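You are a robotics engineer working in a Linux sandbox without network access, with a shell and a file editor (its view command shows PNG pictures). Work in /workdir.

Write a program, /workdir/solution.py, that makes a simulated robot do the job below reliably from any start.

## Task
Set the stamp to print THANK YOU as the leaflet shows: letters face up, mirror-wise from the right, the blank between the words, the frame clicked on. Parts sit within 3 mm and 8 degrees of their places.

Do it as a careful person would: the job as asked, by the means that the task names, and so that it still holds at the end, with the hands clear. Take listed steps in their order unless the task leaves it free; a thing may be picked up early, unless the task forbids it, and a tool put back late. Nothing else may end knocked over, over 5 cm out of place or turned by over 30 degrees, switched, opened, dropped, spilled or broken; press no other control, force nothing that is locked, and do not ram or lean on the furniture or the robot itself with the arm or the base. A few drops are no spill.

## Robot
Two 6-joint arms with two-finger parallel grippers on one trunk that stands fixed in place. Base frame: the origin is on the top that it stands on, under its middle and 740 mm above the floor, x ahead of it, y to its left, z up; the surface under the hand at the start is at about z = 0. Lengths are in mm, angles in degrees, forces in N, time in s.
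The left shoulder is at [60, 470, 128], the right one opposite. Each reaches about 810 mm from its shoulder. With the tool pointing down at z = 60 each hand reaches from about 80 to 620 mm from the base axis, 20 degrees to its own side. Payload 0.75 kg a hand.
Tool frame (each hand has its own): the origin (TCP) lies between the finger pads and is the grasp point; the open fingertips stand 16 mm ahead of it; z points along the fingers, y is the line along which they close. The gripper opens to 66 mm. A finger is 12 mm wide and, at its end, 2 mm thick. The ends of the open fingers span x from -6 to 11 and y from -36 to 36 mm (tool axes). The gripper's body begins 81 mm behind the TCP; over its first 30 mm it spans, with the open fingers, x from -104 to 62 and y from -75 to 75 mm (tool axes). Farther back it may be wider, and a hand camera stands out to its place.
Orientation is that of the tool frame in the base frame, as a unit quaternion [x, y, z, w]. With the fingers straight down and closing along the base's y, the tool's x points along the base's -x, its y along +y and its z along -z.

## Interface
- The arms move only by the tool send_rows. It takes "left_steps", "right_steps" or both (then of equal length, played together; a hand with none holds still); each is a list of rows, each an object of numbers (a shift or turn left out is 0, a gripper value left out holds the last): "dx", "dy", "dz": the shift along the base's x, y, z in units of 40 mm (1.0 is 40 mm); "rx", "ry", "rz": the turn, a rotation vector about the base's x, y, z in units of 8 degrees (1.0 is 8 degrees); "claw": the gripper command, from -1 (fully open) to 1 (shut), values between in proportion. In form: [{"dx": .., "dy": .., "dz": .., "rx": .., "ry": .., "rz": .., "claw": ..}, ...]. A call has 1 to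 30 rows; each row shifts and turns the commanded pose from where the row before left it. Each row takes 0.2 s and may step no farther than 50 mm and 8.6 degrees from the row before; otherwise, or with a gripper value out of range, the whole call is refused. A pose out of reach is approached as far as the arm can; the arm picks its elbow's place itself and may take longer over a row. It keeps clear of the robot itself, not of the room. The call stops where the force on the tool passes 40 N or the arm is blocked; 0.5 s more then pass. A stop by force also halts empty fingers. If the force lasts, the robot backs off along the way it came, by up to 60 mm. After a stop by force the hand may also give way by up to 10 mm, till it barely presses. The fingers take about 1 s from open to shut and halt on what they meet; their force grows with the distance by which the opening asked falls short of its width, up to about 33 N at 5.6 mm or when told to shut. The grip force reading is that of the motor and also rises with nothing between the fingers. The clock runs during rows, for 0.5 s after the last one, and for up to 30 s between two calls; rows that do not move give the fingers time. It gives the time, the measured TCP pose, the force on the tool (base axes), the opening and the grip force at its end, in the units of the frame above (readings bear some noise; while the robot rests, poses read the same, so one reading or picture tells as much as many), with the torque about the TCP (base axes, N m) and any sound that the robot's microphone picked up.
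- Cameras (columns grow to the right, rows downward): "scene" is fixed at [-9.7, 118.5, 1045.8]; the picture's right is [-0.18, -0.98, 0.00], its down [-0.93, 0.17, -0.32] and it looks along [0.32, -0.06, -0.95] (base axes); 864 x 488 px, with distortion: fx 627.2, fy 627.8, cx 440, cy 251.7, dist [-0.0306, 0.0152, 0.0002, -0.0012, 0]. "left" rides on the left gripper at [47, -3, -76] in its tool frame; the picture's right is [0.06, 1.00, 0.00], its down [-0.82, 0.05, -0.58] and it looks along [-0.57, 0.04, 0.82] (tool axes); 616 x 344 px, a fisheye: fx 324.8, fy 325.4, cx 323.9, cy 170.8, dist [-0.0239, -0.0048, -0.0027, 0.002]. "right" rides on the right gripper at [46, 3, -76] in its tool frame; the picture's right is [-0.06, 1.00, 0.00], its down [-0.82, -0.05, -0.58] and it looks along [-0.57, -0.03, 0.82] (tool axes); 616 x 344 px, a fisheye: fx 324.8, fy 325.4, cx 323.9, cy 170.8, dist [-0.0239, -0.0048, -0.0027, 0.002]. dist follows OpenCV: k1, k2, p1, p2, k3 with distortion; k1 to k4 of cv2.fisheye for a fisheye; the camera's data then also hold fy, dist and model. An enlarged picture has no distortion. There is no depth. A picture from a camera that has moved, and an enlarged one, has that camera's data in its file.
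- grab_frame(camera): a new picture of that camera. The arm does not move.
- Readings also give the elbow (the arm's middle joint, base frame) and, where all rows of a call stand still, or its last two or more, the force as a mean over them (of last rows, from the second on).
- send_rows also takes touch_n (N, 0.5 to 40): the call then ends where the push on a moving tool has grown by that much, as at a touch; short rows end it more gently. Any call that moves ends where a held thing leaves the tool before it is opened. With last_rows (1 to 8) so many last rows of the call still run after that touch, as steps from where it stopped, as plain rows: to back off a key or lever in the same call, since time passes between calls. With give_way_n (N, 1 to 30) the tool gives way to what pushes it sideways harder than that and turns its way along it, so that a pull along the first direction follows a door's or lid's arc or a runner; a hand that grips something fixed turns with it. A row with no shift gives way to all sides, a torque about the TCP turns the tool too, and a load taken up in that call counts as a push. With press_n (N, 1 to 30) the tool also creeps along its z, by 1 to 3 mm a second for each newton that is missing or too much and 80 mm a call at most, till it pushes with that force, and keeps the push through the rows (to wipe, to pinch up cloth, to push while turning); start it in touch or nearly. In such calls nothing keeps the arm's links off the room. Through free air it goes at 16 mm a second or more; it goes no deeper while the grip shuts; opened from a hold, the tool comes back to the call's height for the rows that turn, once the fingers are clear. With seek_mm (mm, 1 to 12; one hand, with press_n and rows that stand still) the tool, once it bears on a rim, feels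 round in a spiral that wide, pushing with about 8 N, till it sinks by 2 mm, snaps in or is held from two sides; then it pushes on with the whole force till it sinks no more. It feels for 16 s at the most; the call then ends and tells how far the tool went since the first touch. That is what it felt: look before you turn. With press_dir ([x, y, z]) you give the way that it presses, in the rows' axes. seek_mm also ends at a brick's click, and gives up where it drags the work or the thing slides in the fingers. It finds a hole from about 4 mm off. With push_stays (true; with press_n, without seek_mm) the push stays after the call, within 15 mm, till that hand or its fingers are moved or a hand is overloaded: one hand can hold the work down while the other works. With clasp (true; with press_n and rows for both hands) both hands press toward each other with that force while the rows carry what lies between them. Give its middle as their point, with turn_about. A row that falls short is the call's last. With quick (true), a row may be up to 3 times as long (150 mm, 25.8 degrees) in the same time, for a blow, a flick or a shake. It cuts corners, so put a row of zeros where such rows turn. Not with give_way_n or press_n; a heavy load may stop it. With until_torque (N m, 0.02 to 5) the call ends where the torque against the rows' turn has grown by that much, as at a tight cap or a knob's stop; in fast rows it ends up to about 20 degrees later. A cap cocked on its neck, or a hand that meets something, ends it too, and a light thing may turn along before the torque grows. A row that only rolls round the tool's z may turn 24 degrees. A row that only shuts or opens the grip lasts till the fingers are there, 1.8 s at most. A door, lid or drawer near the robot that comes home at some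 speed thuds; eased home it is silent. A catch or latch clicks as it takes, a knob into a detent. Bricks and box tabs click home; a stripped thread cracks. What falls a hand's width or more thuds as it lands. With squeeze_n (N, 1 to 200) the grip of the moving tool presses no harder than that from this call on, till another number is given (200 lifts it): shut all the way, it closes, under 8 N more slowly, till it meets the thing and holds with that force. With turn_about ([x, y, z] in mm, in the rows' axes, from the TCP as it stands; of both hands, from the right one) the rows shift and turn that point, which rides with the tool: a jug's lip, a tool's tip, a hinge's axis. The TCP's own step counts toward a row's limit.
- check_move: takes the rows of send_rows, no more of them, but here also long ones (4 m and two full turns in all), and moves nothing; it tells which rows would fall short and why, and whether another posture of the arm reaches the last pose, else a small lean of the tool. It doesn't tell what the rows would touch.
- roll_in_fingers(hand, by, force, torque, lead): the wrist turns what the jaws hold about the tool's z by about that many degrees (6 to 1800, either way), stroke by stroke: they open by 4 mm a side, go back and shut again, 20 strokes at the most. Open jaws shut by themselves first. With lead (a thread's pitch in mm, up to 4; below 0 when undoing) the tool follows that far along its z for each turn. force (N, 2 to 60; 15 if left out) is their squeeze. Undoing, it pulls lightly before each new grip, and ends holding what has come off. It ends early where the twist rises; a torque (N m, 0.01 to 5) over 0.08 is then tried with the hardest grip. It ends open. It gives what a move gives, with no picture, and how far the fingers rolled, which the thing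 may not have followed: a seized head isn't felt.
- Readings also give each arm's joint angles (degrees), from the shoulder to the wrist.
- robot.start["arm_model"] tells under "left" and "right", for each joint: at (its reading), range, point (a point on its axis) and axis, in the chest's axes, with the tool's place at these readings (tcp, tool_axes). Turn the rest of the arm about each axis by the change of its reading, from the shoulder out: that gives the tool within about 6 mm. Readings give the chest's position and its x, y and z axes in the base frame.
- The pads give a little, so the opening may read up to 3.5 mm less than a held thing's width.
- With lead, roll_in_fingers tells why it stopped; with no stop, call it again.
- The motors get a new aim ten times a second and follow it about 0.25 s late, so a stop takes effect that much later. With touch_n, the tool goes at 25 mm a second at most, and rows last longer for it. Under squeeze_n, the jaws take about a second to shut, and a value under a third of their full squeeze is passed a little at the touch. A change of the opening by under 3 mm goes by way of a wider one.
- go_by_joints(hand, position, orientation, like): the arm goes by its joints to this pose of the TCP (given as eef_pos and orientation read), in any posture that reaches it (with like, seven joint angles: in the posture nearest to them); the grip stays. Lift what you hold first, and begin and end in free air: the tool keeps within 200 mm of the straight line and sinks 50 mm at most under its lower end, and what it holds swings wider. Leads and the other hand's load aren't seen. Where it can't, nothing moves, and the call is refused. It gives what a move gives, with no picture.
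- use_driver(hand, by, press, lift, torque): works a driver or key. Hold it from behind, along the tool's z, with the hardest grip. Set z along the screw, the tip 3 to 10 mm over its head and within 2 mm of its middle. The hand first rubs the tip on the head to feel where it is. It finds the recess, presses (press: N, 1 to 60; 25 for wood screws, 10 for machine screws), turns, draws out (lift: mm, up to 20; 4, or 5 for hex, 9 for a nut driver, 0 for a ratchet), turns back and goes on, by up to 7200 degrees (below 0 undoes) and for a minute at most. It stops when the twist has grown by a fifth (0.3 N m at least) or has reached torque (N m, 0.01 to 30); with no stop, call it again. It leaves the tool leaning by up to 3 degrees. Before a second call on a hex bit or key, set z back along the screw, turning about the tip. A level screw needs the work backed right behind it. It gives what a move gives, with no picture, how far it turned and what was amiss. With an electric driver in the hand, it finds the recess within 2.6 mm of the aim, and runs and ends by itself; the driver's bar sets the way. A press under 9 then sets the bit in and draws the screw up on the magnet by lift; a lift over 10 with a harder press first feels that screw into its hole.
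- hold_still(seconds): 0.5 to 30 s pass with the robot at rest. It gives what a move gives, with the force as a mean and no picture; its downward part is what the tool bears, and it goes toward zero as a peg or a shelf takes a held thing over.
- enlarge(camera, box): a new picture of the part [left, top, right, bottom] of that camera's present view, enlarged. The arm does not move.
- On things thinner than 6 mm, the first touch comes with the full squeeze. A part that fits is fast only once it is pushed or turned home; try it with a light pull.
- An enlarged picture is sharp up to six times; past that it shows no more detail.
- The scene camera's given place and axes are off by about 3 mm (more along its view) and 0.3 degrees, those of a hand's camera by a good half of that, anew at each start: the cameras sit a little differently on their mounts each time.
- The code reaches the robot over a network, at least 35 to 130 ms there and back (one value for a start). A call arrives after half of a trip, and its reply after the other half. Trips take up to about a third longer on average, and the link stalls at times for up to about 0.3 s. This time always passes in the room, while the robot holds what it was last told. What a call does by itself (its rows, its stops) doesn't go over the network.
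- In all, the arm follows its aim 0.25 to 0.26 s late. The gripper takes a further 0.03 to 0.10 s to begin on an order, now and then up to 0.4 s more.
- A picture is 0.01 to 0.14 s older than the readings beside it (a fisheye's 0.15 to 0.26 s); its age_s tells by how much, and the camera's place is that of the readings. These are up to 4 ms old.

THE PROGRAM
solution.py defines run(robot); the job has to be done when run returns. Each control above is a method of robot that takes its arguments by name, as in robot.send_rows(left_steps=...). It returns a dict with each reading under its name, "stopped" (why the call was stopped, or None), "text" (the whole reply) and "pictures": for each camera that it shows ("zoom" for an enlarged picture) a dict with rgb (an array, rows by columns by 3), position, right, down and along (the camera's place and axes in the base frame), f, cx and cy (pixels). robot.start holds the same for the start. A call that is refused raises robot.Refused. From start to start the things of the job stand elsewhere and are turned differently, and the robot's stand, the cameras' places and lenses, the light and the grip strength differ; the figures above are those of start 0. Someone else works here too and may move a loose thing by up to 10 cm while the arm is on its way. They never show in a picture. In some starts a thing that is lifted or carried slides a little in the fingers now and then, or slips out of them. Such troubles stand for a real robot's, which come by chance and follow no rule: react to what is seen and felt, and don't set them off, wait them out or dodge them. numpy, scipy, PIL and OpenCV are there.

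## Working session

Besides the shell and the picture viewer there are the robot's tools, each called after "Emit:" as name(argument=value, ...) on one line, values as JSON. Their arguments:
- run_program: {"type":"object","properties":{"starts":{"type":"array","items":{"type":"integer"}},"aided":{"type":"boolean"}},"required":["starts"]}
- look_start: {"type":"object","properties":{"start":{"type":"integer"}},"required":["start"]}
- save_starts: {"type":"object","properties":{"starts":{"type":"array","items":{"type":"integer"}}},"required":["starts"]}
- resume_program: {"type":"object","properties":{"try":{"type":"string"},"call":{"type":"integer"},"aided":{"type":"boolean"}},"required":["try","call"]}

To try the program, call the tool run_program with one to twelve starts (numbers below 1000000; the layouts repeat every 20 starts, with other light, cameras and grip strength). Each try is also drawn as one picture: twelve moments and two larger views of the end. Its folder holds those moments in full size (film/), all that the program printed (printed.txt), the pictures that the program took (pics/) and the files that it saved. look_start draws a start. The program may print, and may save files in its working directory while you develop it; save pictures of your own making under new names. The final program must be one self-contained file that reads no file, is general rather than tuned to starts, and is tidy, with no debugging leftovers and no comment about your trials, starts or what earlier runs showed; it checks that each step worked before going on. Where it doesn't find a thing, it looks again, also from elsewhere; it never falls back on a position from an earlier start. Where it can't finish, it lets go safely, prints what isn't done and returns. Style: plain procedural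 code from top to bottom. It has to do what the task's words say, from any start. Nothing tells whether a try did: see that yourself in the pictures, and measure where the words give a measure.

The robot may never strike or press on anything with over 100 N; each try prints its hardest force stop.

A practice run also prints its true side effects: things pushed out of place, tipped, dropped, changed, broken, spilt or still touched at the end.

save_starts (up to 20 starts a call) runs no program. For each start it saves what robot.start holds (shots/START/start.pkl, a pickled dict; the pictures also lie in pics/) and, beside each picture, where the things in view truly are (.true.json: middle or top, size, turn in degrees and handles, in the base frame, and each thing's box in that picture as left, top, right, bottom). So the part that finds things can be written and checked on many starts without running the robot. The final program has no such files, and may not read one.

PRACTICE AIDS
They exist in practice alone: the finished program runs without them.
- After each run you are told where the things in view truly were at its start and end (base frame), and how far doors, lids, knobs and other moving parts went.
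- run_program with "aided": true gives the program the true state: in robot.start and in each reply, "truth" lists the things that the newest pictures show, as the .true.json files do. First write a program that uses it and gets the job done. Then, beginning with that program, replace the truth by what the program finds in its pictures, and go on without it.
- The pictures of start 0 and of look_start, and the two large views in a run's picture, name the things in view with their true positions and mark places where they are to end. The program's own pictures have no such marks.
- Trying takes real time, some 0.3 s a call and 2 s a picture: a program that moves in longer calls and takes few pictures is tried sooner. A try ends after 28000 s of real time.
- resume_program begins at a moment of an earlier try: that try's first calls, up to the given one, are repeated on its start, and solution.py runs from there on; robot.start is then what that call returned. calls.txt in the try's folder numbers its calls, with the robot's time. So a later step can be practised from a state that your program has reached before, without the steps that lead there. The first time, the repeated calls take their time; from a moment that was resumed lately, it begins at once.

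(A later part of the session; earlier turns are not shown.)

View /workdir/v/m0.png

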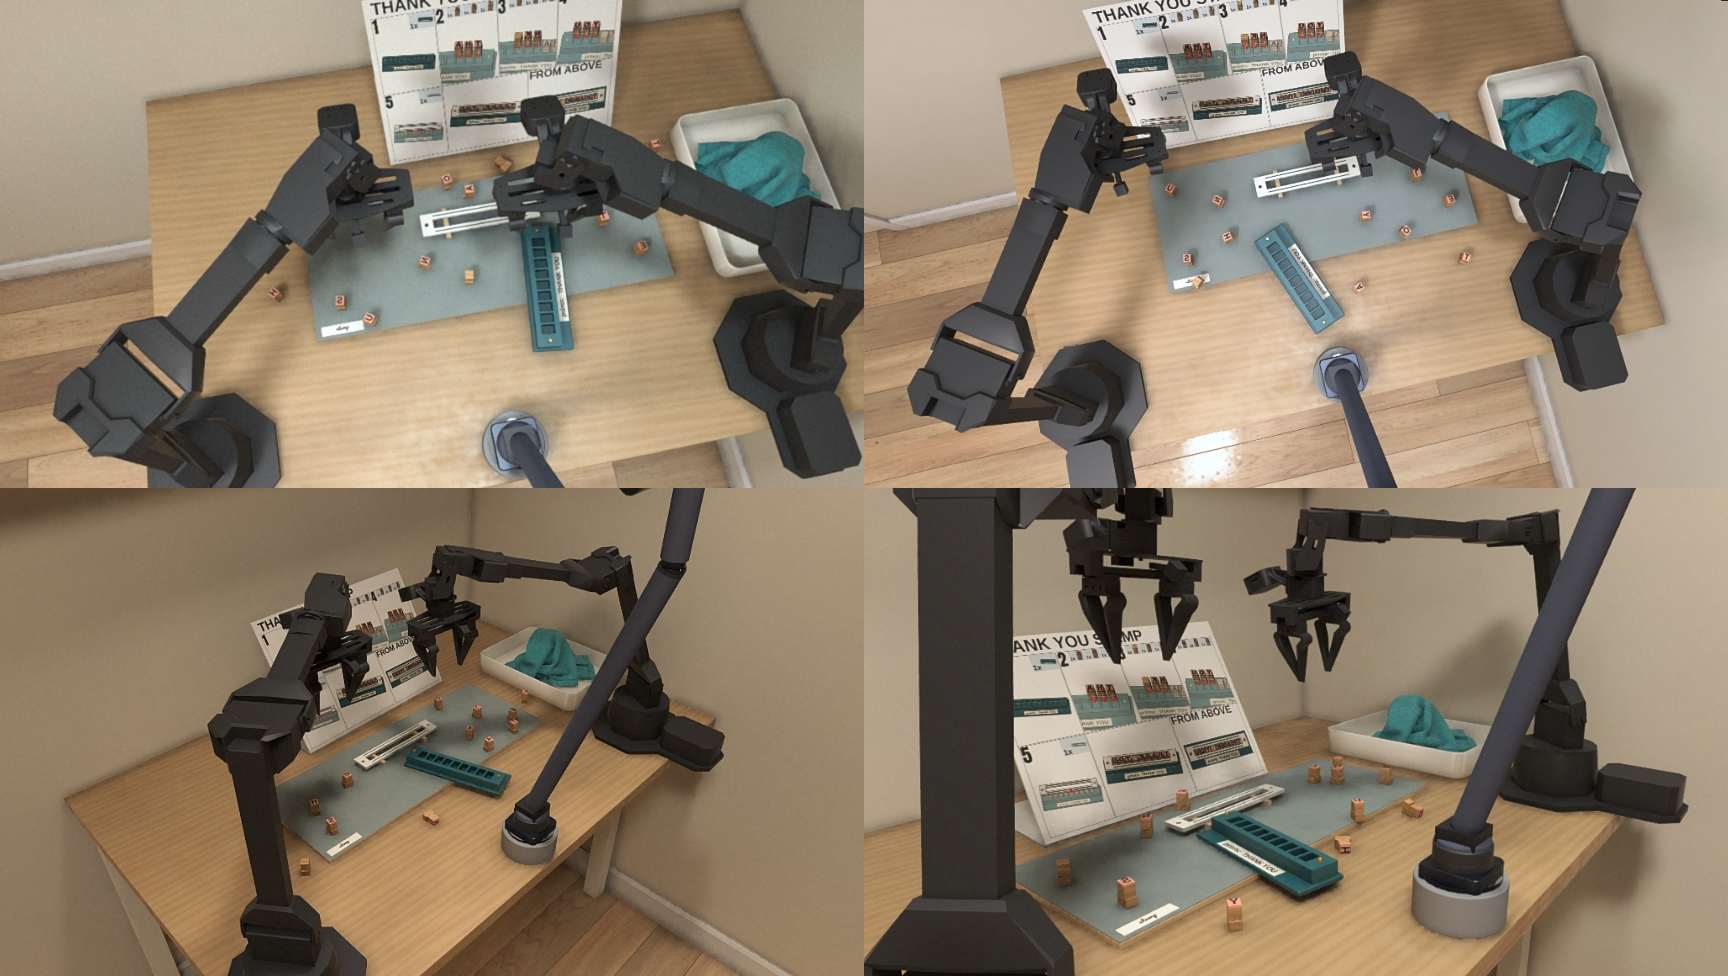

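View /workdir/v/m1.png

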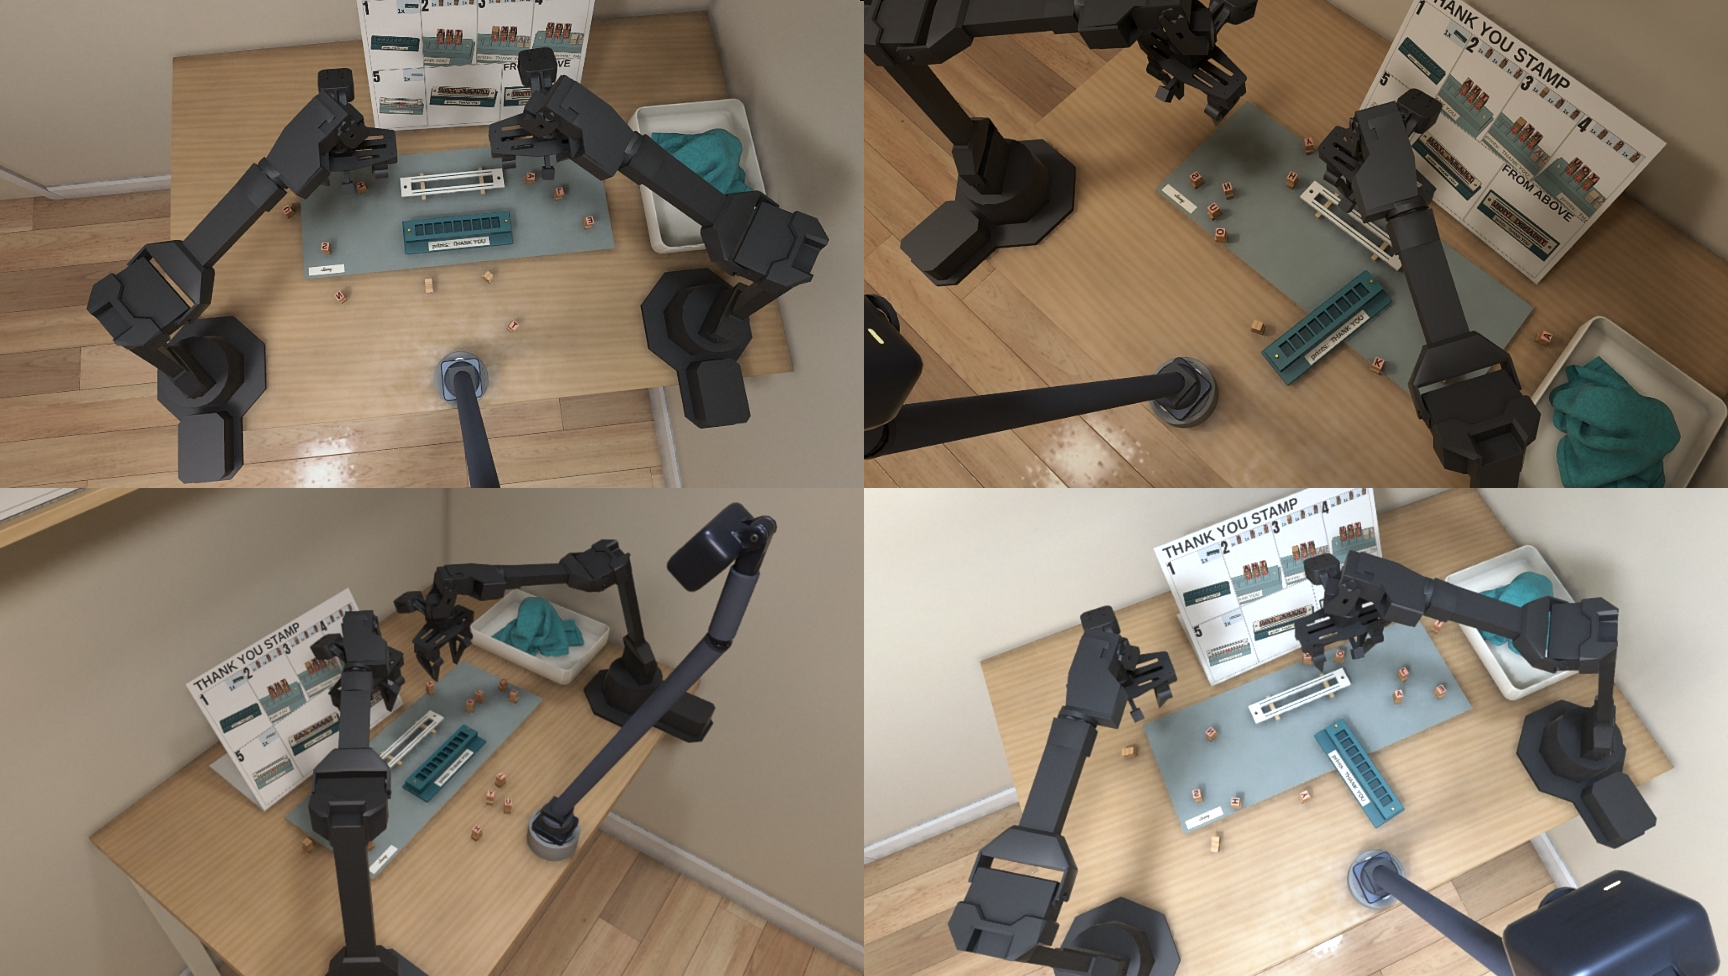

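View /workdir/v/m2.png

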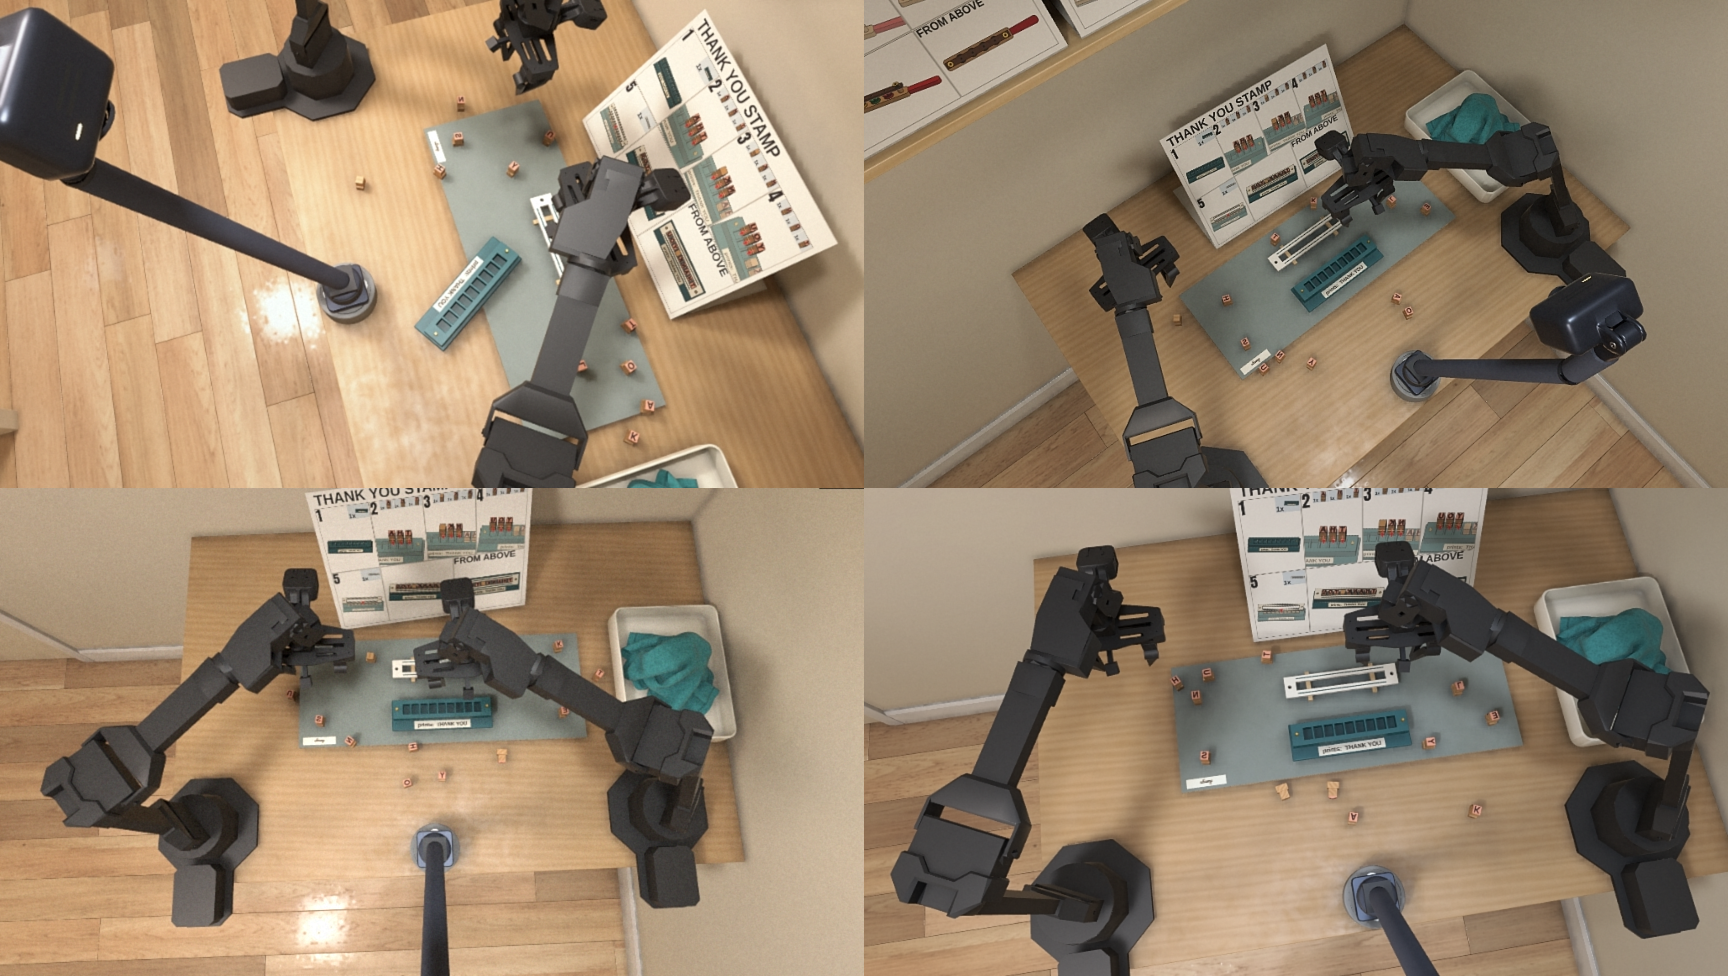

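View /workdir/v/m3.png

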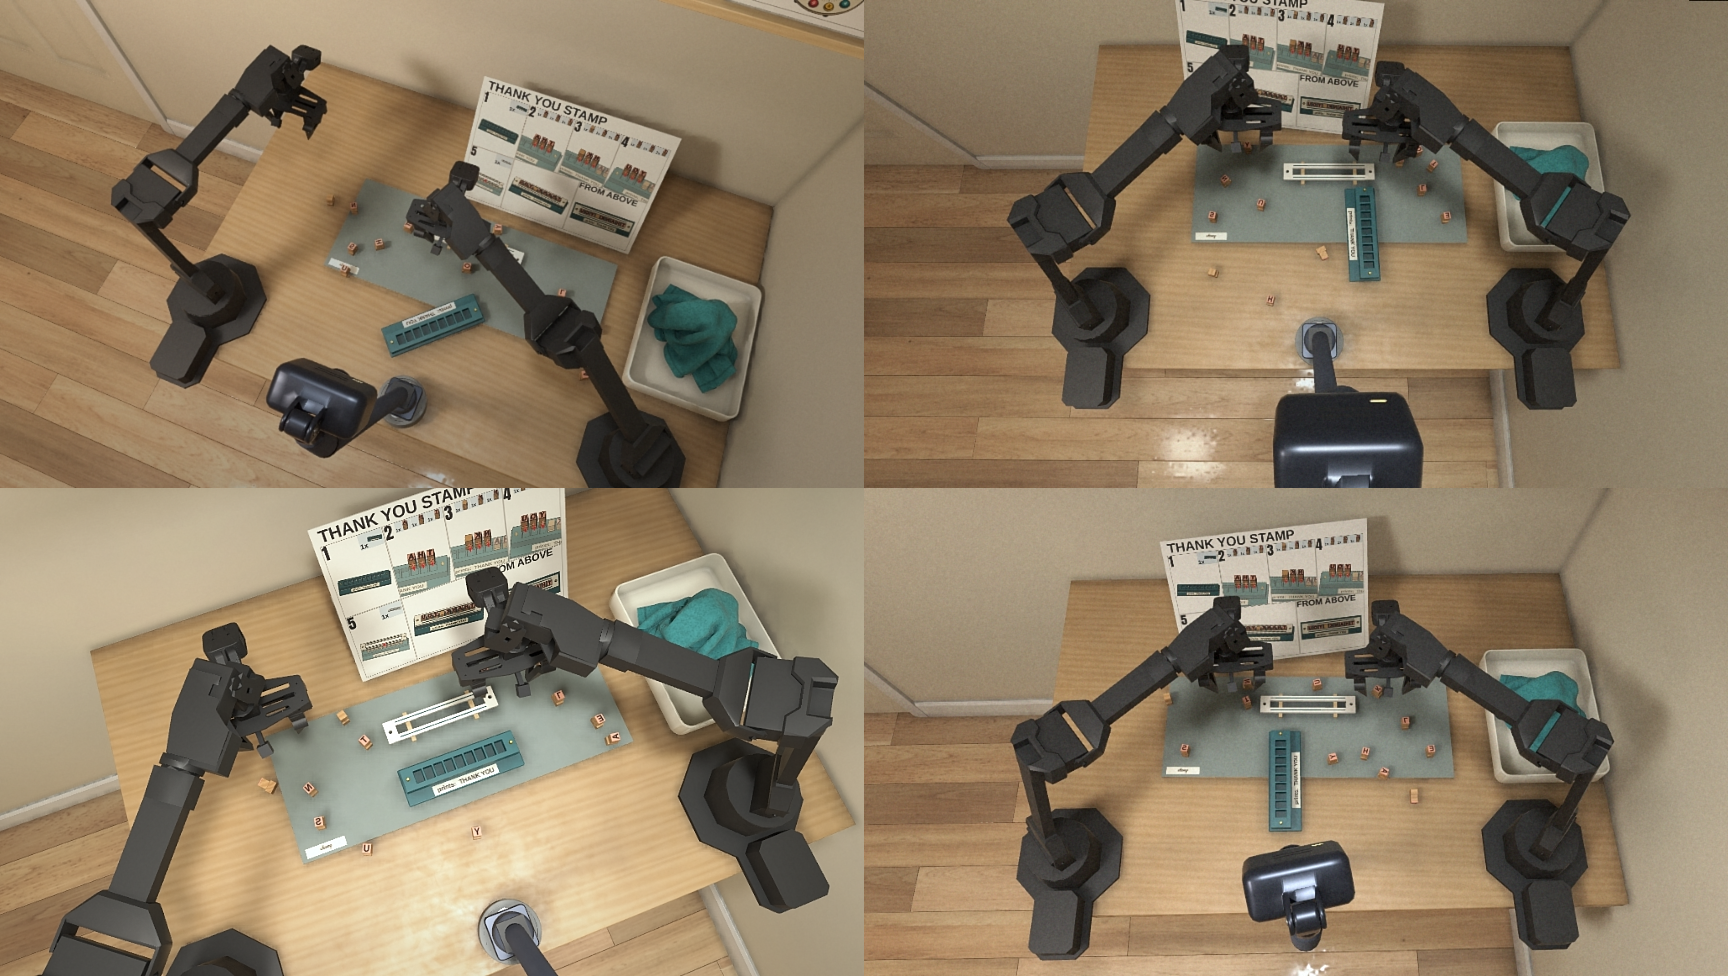

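View /workdir/v/m4.png

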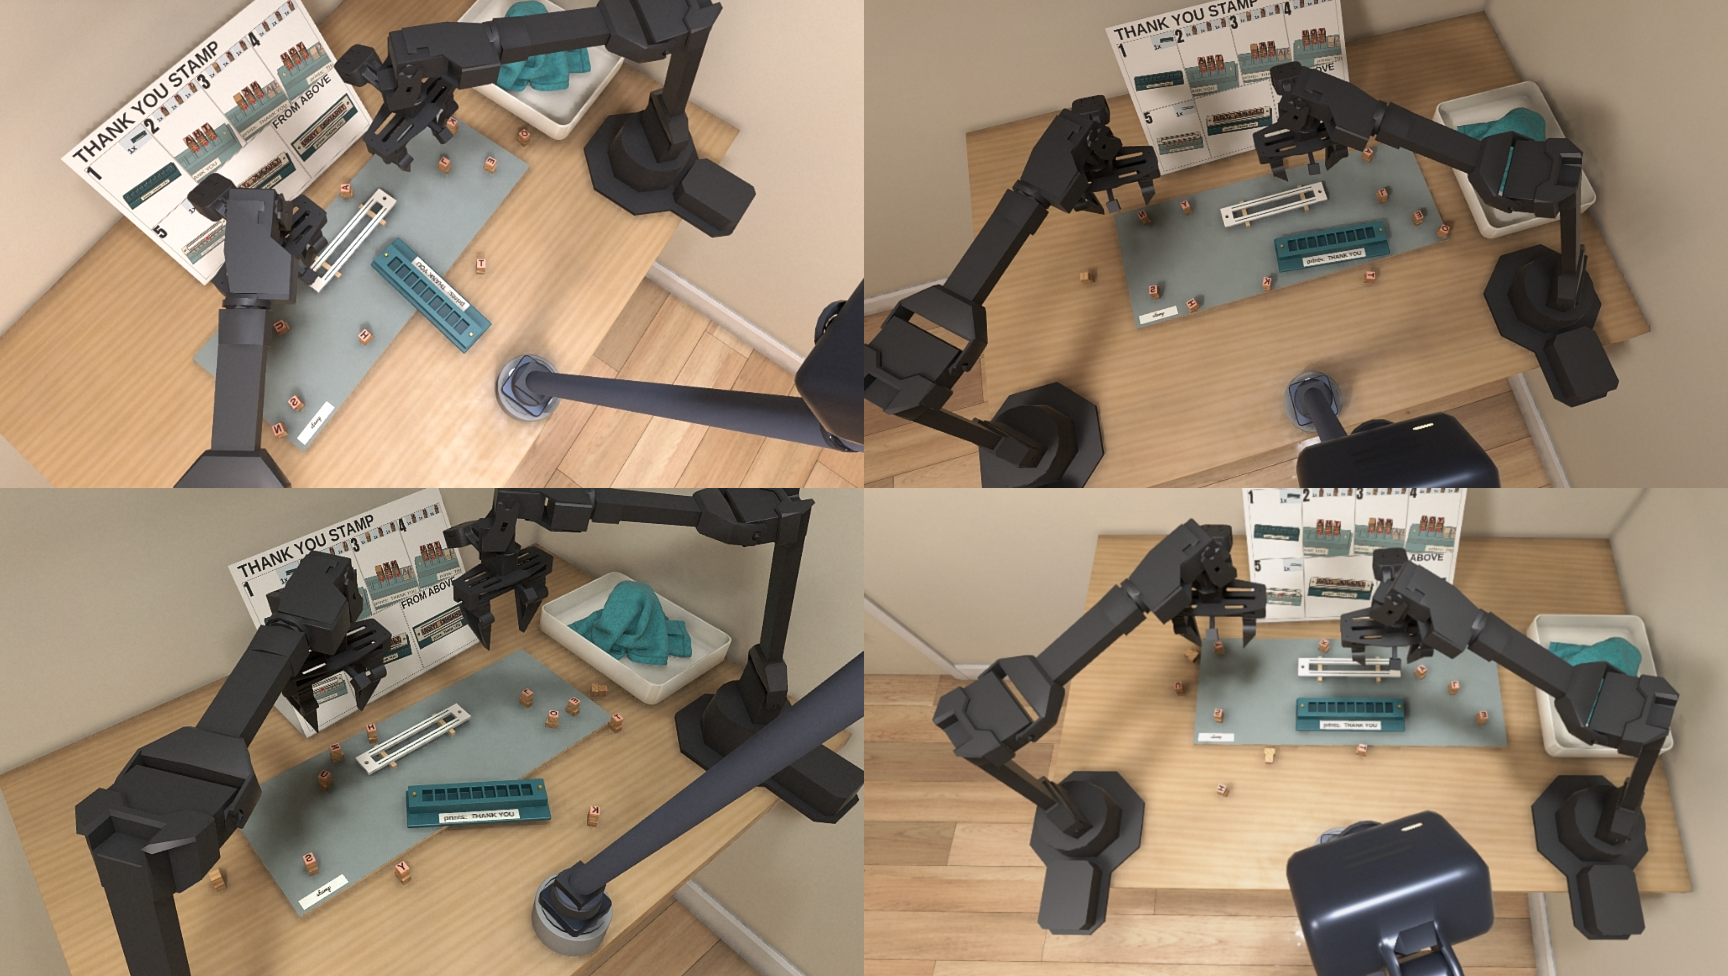

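```bash
cd /workdir; cat > solution.py <<'EOF'
import numpy as np, pickle
def run(robot):
    print(robot.start.get('truth'))
    print([a for a in dir(robot)])
    for box in ([140,130,400,360],[150,150,260,250],[220,130,320,230],[280,130,380,230],[160,270,260,350],[230,230,390,320],[330,310,530,420],[290,290,430,350],[470,330,520,380],[540,290,580,330],[240,380,290,430]):
        r=robot.enlarge(camera='scene',box=box)
        p=r['pictures']['zoom']
        print(box,{k:(v if k!='rgb' else v.shape) for k,v in p.items()}, r['text'])
    r=robot.enlarge(camera='right',box=[200,0,400,150])
    p=r['pictures']['zoom']
    print({k:(v if k!='rgb' else v.shape) for k,v in p.items()}, r['text'])
    r=robot.grab_frame(camera='right')
    print(r.keys(), r['text'])
    r=robot.send_rows(right_steps=[{'dz':0.5}])
    print(r.keys(), r['text'], r['pictures'].keys())
EOF
```

```text
(no output)
```

Emit:
run_program(starts=[3], aided=true)

```text
start 3: the program ran to its end; ended at 2 s after 14 calls; force stops 0; side effects: none; picture: runs/002_start3/film.png
truly, at the start (base frame, mm): letter holder middle [243.0, 44.0, 25.0], turned 170.0 degrees; letter t block middle [383.0, -297.0, 24.0], turned -45.0 degrees; letter h block middle [192.0, -54.0, 7.0], turned 52.0 degrees; letter a block middle [379.0, -227.0, 24.0], turned -177.0 degrees; letter n block middle [412.0, 94.0, 24.0], turned 43.0 degrees; letter k block middle [453.0, -3.0, 24.0], turned -52.0 degrees; blank spacer block middle [376.0, 239.0, 22.0], turned -118.0 degrees; letter y block middle [168.0, 170.0, 15.0], turned -128.0 degrees; letter o block middle [183.0, -218.0, 10.0], turned -93.0 degrees; letter u block middle [228.0, -136.0, 24.0], turned -125.0 degrees; retaining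 frame middle [389.0, -36.0, 20.0], turned -90.0 degrees; letter l block middle [345.0, -247.0, 24.0], turned 94.0 degrees; stamp project board middle [344.0, -37.0, 9.0], turned -90.0 degrees; letter e block middle [281.0, -297.0, 24.0], turned -84.0 degrees; letter s block middle [277.0, 223.0, 24.0], turned -99.0 degrees; stamp leaflet middle [587.0, -19.0, 133.0], turned -92.0 degrees
truly, at the end (base frame, mm): letter holder middle [243.0, 44.0, 25.0], turned 170.0 degrees; letter t block middle [383.0, -297.0, 24.0], turned -45.0 degrees; letter h block middle [192.0, -54.0, 7.0], turned 52.0 degrees; letter a block middle [379.0, -227.0, 24.0], turned -177.0 degrees; letter n block middle [412.0, 94.0, 24.0], turned 43.0 degrees; letter k block middle [453.0, -3.0, 24.0], turned -52.0 degrees; blank spacer block middle [376.0, 239.0, 22.0], turned -118.0 degrees; letter y block middle [168.0, 170.0, 15.0], turned -128.0 degrees; letter o block middle [183.0, -218.0, 10.0], turned -93.0 degrees; letter u block middle [228.0, -136.0, 24.0], turned -125.0 degrees; retaining frame middle [389.0, -36.0, 20.0], turned -90.0 degrees; letter l block middle [345.0, -247.0, 24.0], turned 94.0 degrees; letter e block middle [281.0, -297.0, 24.0], turned -84.0 degrees; stamp project board middle [344.0, -37.0, 9.0], turned -90.0 degrees; letter s block middle [277.0, 223.0, 24.0], turned -99.0 degrees; stamp leaflet middle [587.0, -19.0, 133.0], turned -92.0 degrees
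0.771 , -0.6369,  0.    ]), 'down': array([-0.1638,  0.1983, -0.9664]), 'along': array([ 0.6154, -0.745 , -0.2572]), 'f': 6253.6, 'cx': -102.3, 'cy': -758.3, 'age_s': 0.025, 'rgb': (486, 864, 3)} 9.69 times; it has an f, cx and cy of its own
[540, 290, 580, 330] {'position': array([-266.9,  583.3,  360.2]), 'right': array([-0.771 , -0.6369,  0.    ]), 'down': array([-0.1638,  0.1983, -0.9664]), 'along': array([ 0.6154, -0.745 , -0.2572]), 'f': 7830.1, 'cx': -1027.3, 'cy': -465.1, 'age_s': 0.038, 'rgb': (486, 864, 3)} 12.13 times; it has an f, cx and cy of its own
[240, 380, 290, 430] {'position': array([-266.9,  583.3,  360.2]), 'right': array([-0.771 , -0.6369,  0.    ]), 'down': array([-0.1638,  0.1983, -0.9664]), 'along': array([ 0.6154, -0.745 , -0.2572]), 'f': 6222.2, 'cx': 2123.7, 'cy': -1238.4, 'age_s': 0.018, 'rgb': (486, 864, 3)} 9.64 times; it has an f, cx and cy of its own
{'position': array([ 271.8, -150.7,  299.2]), 'right': array([ 0.0507,  0.9986, -0.0138]), 'down': array([ 0.8244, -0.0341,  0.5649]), 'along': array([ 0.5636, -0.04  , -0.8251]), 'f': 856.4, 'cx': 387.4, 'cy': 602.0, 'age_s': 0.247, 'rgb': (616, 616, 3)} 2.64 times; it has an f, cx and cy of its own
dict_keys(['stopped', 'text', 'taken', 'truth', 'pictures']) taken
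dict_keys(['stopped', 'text', 'time_s', 'left_eef_pos', 'left_orientation', 'left_wrist_force', 'left_torque', 'left_gripper_width', 'left_grip_force', 'left_joint angles', 'left_elbow', 'right_eef_pos', 'right_orientation', 'right_wrist_force', 'right_torque', 'right_gripper_width', 'right_grip_force', 'right_joint angles', 'right_elbow', "right joints allow a turn about the tool's z of", 'chest position', 'chest axes', 'truth', 'pictures']) time_s: 1.8
left_eef_pos: [318.6, 154.0, 277.3]
left_orientation: [0.003, 1.0, 0.009, -0.007]
left_wrist_force: [-0.3, -0.6, -0.9]
left_torque: [-0.05, 0.01, 0.01]
left_gripper_width: 65.9
left_grip_force: 0.1
left_joint angles: [50.7, 11.9, 0.0, 65.0, 0.1, 104.4, 50.4]
left_elbow: [136.0, 377.1, 409.0]
right_eef_pos: [315.5, -155.7, 242.7]
right_orientation: [-0.004, 1.0, -0.007, -0.008]
right_wrist_force: [-3.9, -5.1, -3.4]
right_torque: [0.01, -0.01, -0.04]
right_gripper_width: 65.9
right_grip_force: 0.0
right_joint angles: [50.8, 10.0, 0.0, 74.4, 0.2, 96.8, 50.4]
right_elbow: [129.9, -384.1, 412.9]
right joints allow a turn about the tool's z of: [120.0, -220.0]
chest position: [0.0, 0.0, 128.0]
chest axes: [[1.0, 0.0, 0.0], [0.0, 1.0, 0.0], [0.0, 0.0, 1.0]] dict_keys([])
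```

```bash
cd /workdir; ls runs/002_start3 runs/002_start3/*/; head -c 1500 runs/002_start3/printed.txt; cat runs/002_start3/calls.txt
```

```text
runs/002_start3:
calls.txt
film
film.png
pics
printed.txt
solution.py

runs/002_start3/film/:
00_0s.png
01_0s.png
02_0s.png
03_0s.png
04_0s.png
05_0s.png
06_2s.png
07_2s.png
08_2s.png
09_2s.png
10_2s.png
11_2s.png

runs/002_start3/pics/:
000_left.json
000_left.png
000_right.json
000_right.png
000_scene.json
000_scene.png
001_zoom.json
001_zoom.png
002_zoom.json
002_zoom.png
003_zoom.json
003_zoom.png
004_zoom.json
004_zoom.png
005_zoom.json
005_zoom.png
006_zoom.json
006_zoom.png
007_zoom.json
007_zoom.png
008_zoom.json
008_zoom.png
009_zoom.json
009_zoom.png
010_zoom.json
010_zoom.png
011_zoom.json
011_zoom.png
012_zoom.json
012_zoom.png
013_right.json
013_right.png
[{'name': 'letter holder', 'centre': [243.0, 44.0, 25.0], 'size': [216.0, 68.0, 32.0], 'yaw': 170.0, 'tilt': 0, 'foot_top_z': [9.0, 41.0]}, {'name': 'letter t block', 'centre': [383.0, -297.0, 24.0], 'size': [14.0, 21.0, 29.0], 'yaw': -45.0, 'tilt': 0, 'foot_top_z': [9.0, 38.0]}, {'name': 'letter h block', 'centre': [192.0, -54.0, 7.0], 'size': [14.0, 21.0, 29.0], 'yaw': 52.0, 'tilt': 90, 'foot_top_z': [0.0, 14.0]}, {'name': 'letter a block', 'centre': [379.0, -227.0, 24.0], 'size': [14.0, 21.0, 29.0], 'yaw': -177.0, 'tilt': 0, 'foot_top_z': [9.0, 38.0]}, {'name': 'letter n block', 'centre': [412.0, 94.0, 24.0], 'size': [14.0, 21.0, 29.0], 'yaw': 43.0, 'tilt': 0, 'foot_top_z': [9.0, 38.0]}, {'name': 'letter k block', 'centre': [453.0, -3.0, 24.0], 'size': [14.0, 21.0, 29.0], 'yaw': -52.0, 'tilt': 0, 'foot_top_z': [9.0, 38.0]}, {'name': 'blank spacer block', 'centre': [376.0, 239.0, 22.0], 'size': [14.0, 21.0, 26.0], 'yaw': -118.0, 'tilt': 0, 'foot_top_z': [9.0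, 35.0]}, {'name': 'letter y block', 'centre': [168.0, 170.0, 15.0], 'size': [14.0, 21.0, 29.0], 'yaw': -128.0, 'tilt': 0, 'foot_top_z': [0.0, 29.0]}, {'name': 'letter o block', 'centre': [183.0, -218.0, 10.0], 'size': [14.0, 21.0, 29.0], 'yaw': -93.0, 'tilt': 100, 'foot_top_z': [-3.0, 23.0]}, {'name': 'letter u block', 'centre': [228.0, -136.0, 24.0], 'size': [14.0, 21.0, 29.0], 'yaw': -125.0, 'tilt': 0, 'foot_top_z': [9.0, 38.0]}, {'name': 'retaining frame', 'centre': [389.0, -36.0, 20.0], 'size': [208.0, 40.0, 6.0], '1 0.1 s enlarge
2 0.1 s enlarge
3 0.2 s enlarge
4 0.3 s enlarge
5 0.4 s enlarge
6 0.5 s enlarge
7 0.6 s enlarge
8 0.7 s enlarge
9 0.7 s enlarge
10 0.8 s enlarge
11 0.9 s enlarge
12 1.0 s enlarge
13 1.1 s grab_frame
14 1.8 s send_rows
```

```bash
cd /workdir; python3 -c "
import cv2, numpy as np
L=lambda i: cv2.imread(f'runs/002_start3/pics/{i:03d}_zoom.png')
cv2.imwrite('v/a.png',np.vstack([np.hstack([L(2),L(3)]),np.hstack([L(5),L(6)])]))
cv2.imwrite('v/b.png',np.vstack([np.hstack([L(7),L(8)]),np.hstack([L(9),L(11)])]))
"
```

```text
(no output)
```

View /workdir/v/a.png

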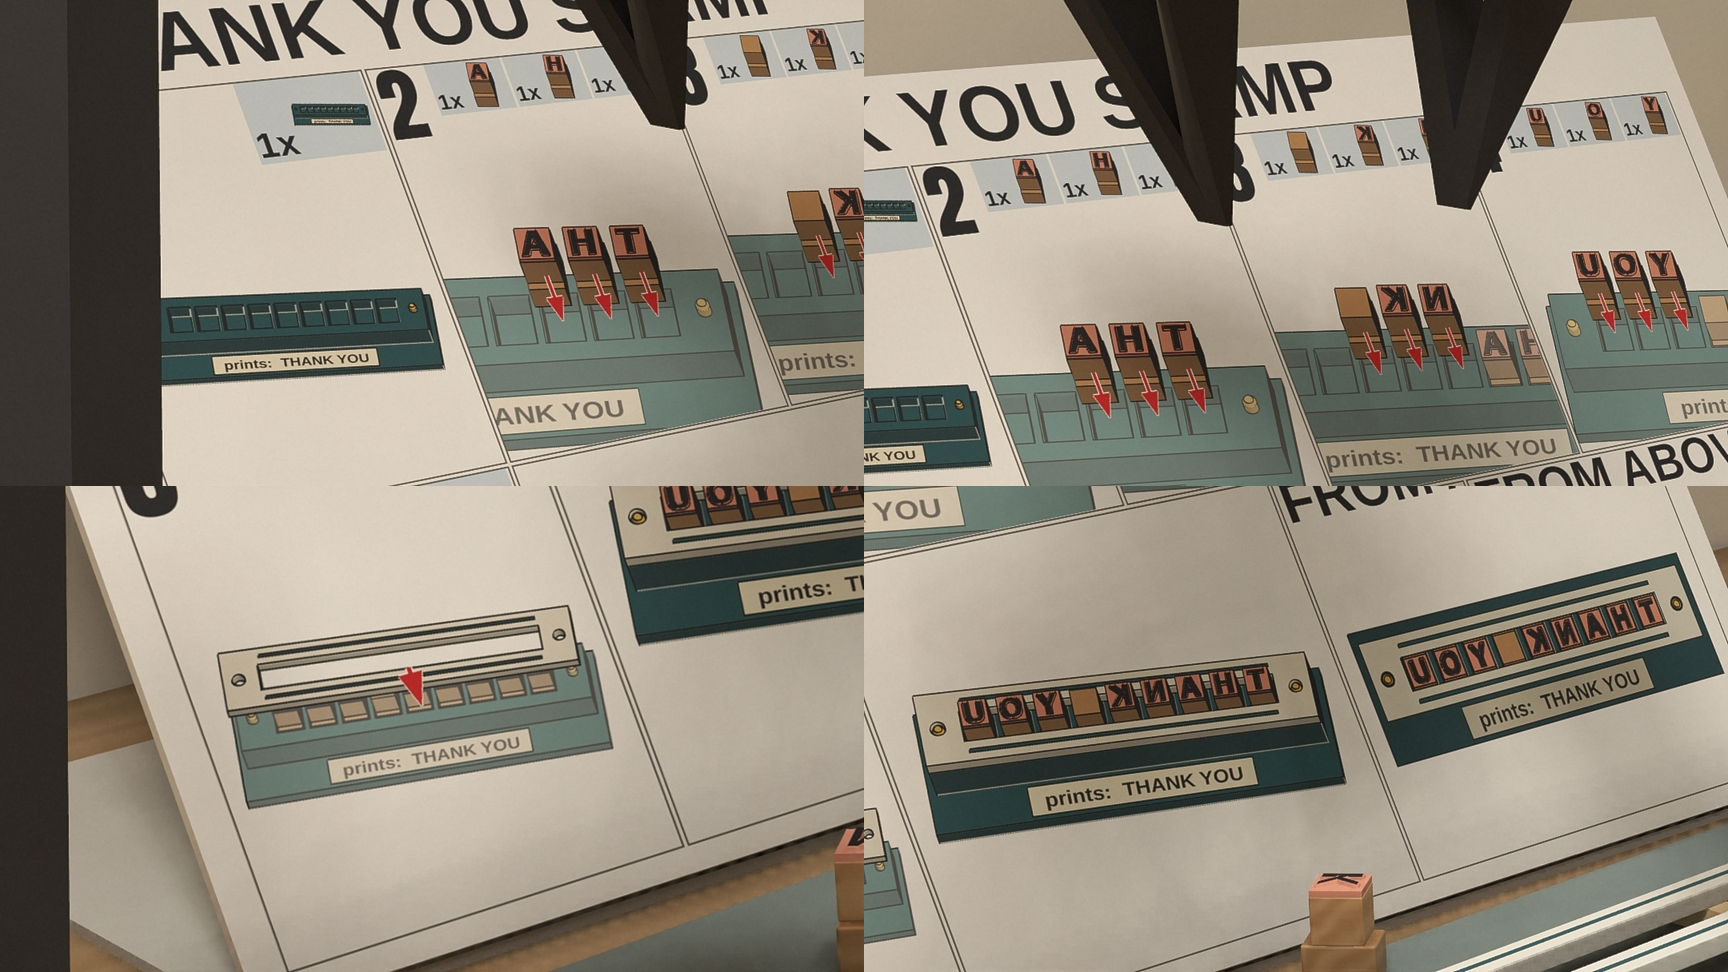

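View /workdir/v/b.png

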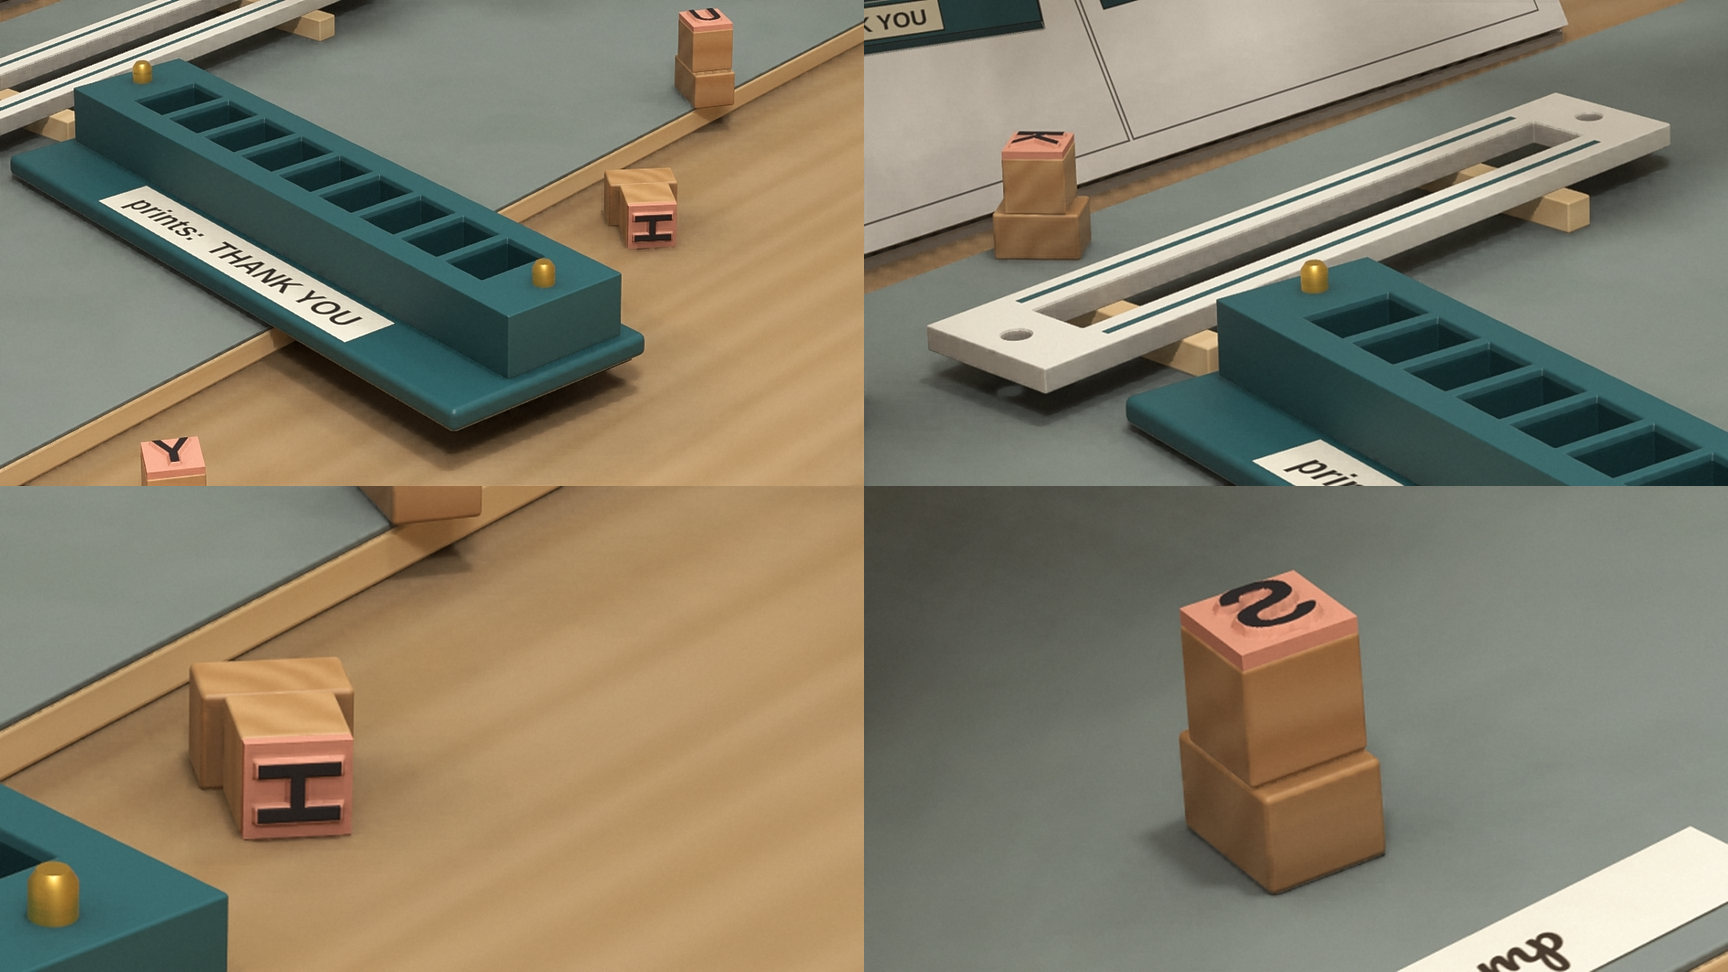

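```bash
cd /workdir; cat > solution.py <<'EOF'
import numpy as np, pickle
from scipy.spatial.transform import Rotation as Rot
DOWN=np.diag([-1.,1,-1])
def rz(a): return Rot.from_euler('z',a,degrees=True).as_matrix()
def ry(a): return Rot.from_euler('y',a,degrees=True).as_matrix()
def run(robot):
    log=[]
    S={'r':robot.start}
    cmd={h:[np.array(robot.start[h+'_eef_pos']),Rot.from_quat(robot.start[h+'_orientation']).as_matrix()] for h in ('left','right')}
    def go(h,p,R,tag='',n=None,claw=None,**kw):
        d=np.array(p,float)-cmd[h][0]; w=Rot.from_matrix(R@cmd[h][1].T).as_rotvec(degrees=True)
        n=n or int(max(1,np.ceil(np.linalg.norm(d)/25),np.ceil(np.linalg.norm(w)/8)))
        row=dict(zip(('dx','dy','dz','rx','ry','rz'),map(float,list(d/40/n)+list(w/8/n))))
        if claw is not None: row['claw']=claw
        r=getattr(robot,'send_rows')(**{h+'_steps':[row]*n},**kw)
        cmd[h]=[np.array(p,float),R]; S['r']=r
        Rm=Rot.from_quat(r[h+'_orientation']).as_matrix()
        print(tag,r['time_s'],np.round(p,1),'err',np.round(np.array(r[h+'_eef_pos'])-p,1),np.round(Rot.from_matrix(Rm@R.T).as_rotvec(degrees=True),1),r[h+'_wrist_force'],r[h+'_gripper_width'],r['stopped'])
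        log.append((tag,np.array(p,float),R,{k:v for k,v in r.items() if k!='pictures'}))
    def pic(h,box=None):
        r=robot.enlarge(camera=h,box=box) if box else robot.grab_frame(camera=h)
        log.append(('pic',r['pictures'],r.get('truth')))
    for box in ([395,200,465,260],[455,200,525,260],[390,160,460,210],[450,160,520,210]): pic('scene',box)
    h='right'
    go(h,[200,-25,150],ry(30)@DOWN,'top'); pic(h); pic(h,[158,20,458,320]); 
    R=rz(-90)@DOWN
    p=np.array([291.,-25,90])
    go(h,p,R,'above'); pic(h); pic(h,[208,0,408,200])
    p=np.array([291.,-25,70])
    go(h,p,R,'above',claw=0.55); pic(h); pic(h,[208,0,408,200])
    robot.hold_still(seconds=1)
    go(h,p,R,'still'); pic(h,[208,0,408,200])
    for ax in range(3):
        for s in [1]*8+[-1]*12+[1]*4:
            p=p.copy(); p[ax]+=s*0.7
            go(h,p,R,'step%d'%ax); 
            if len(log)%2==0: pic(h,[208,0,408,200])
    go(h,p,R,'shut',claw=1); go(h,p,R,'shut',claw=1);pic(h); pic(h,[208,0,408,200])
    pickle.dump(log,open('log.pkl','wb'))
EOF
```

```text
(no output)
```

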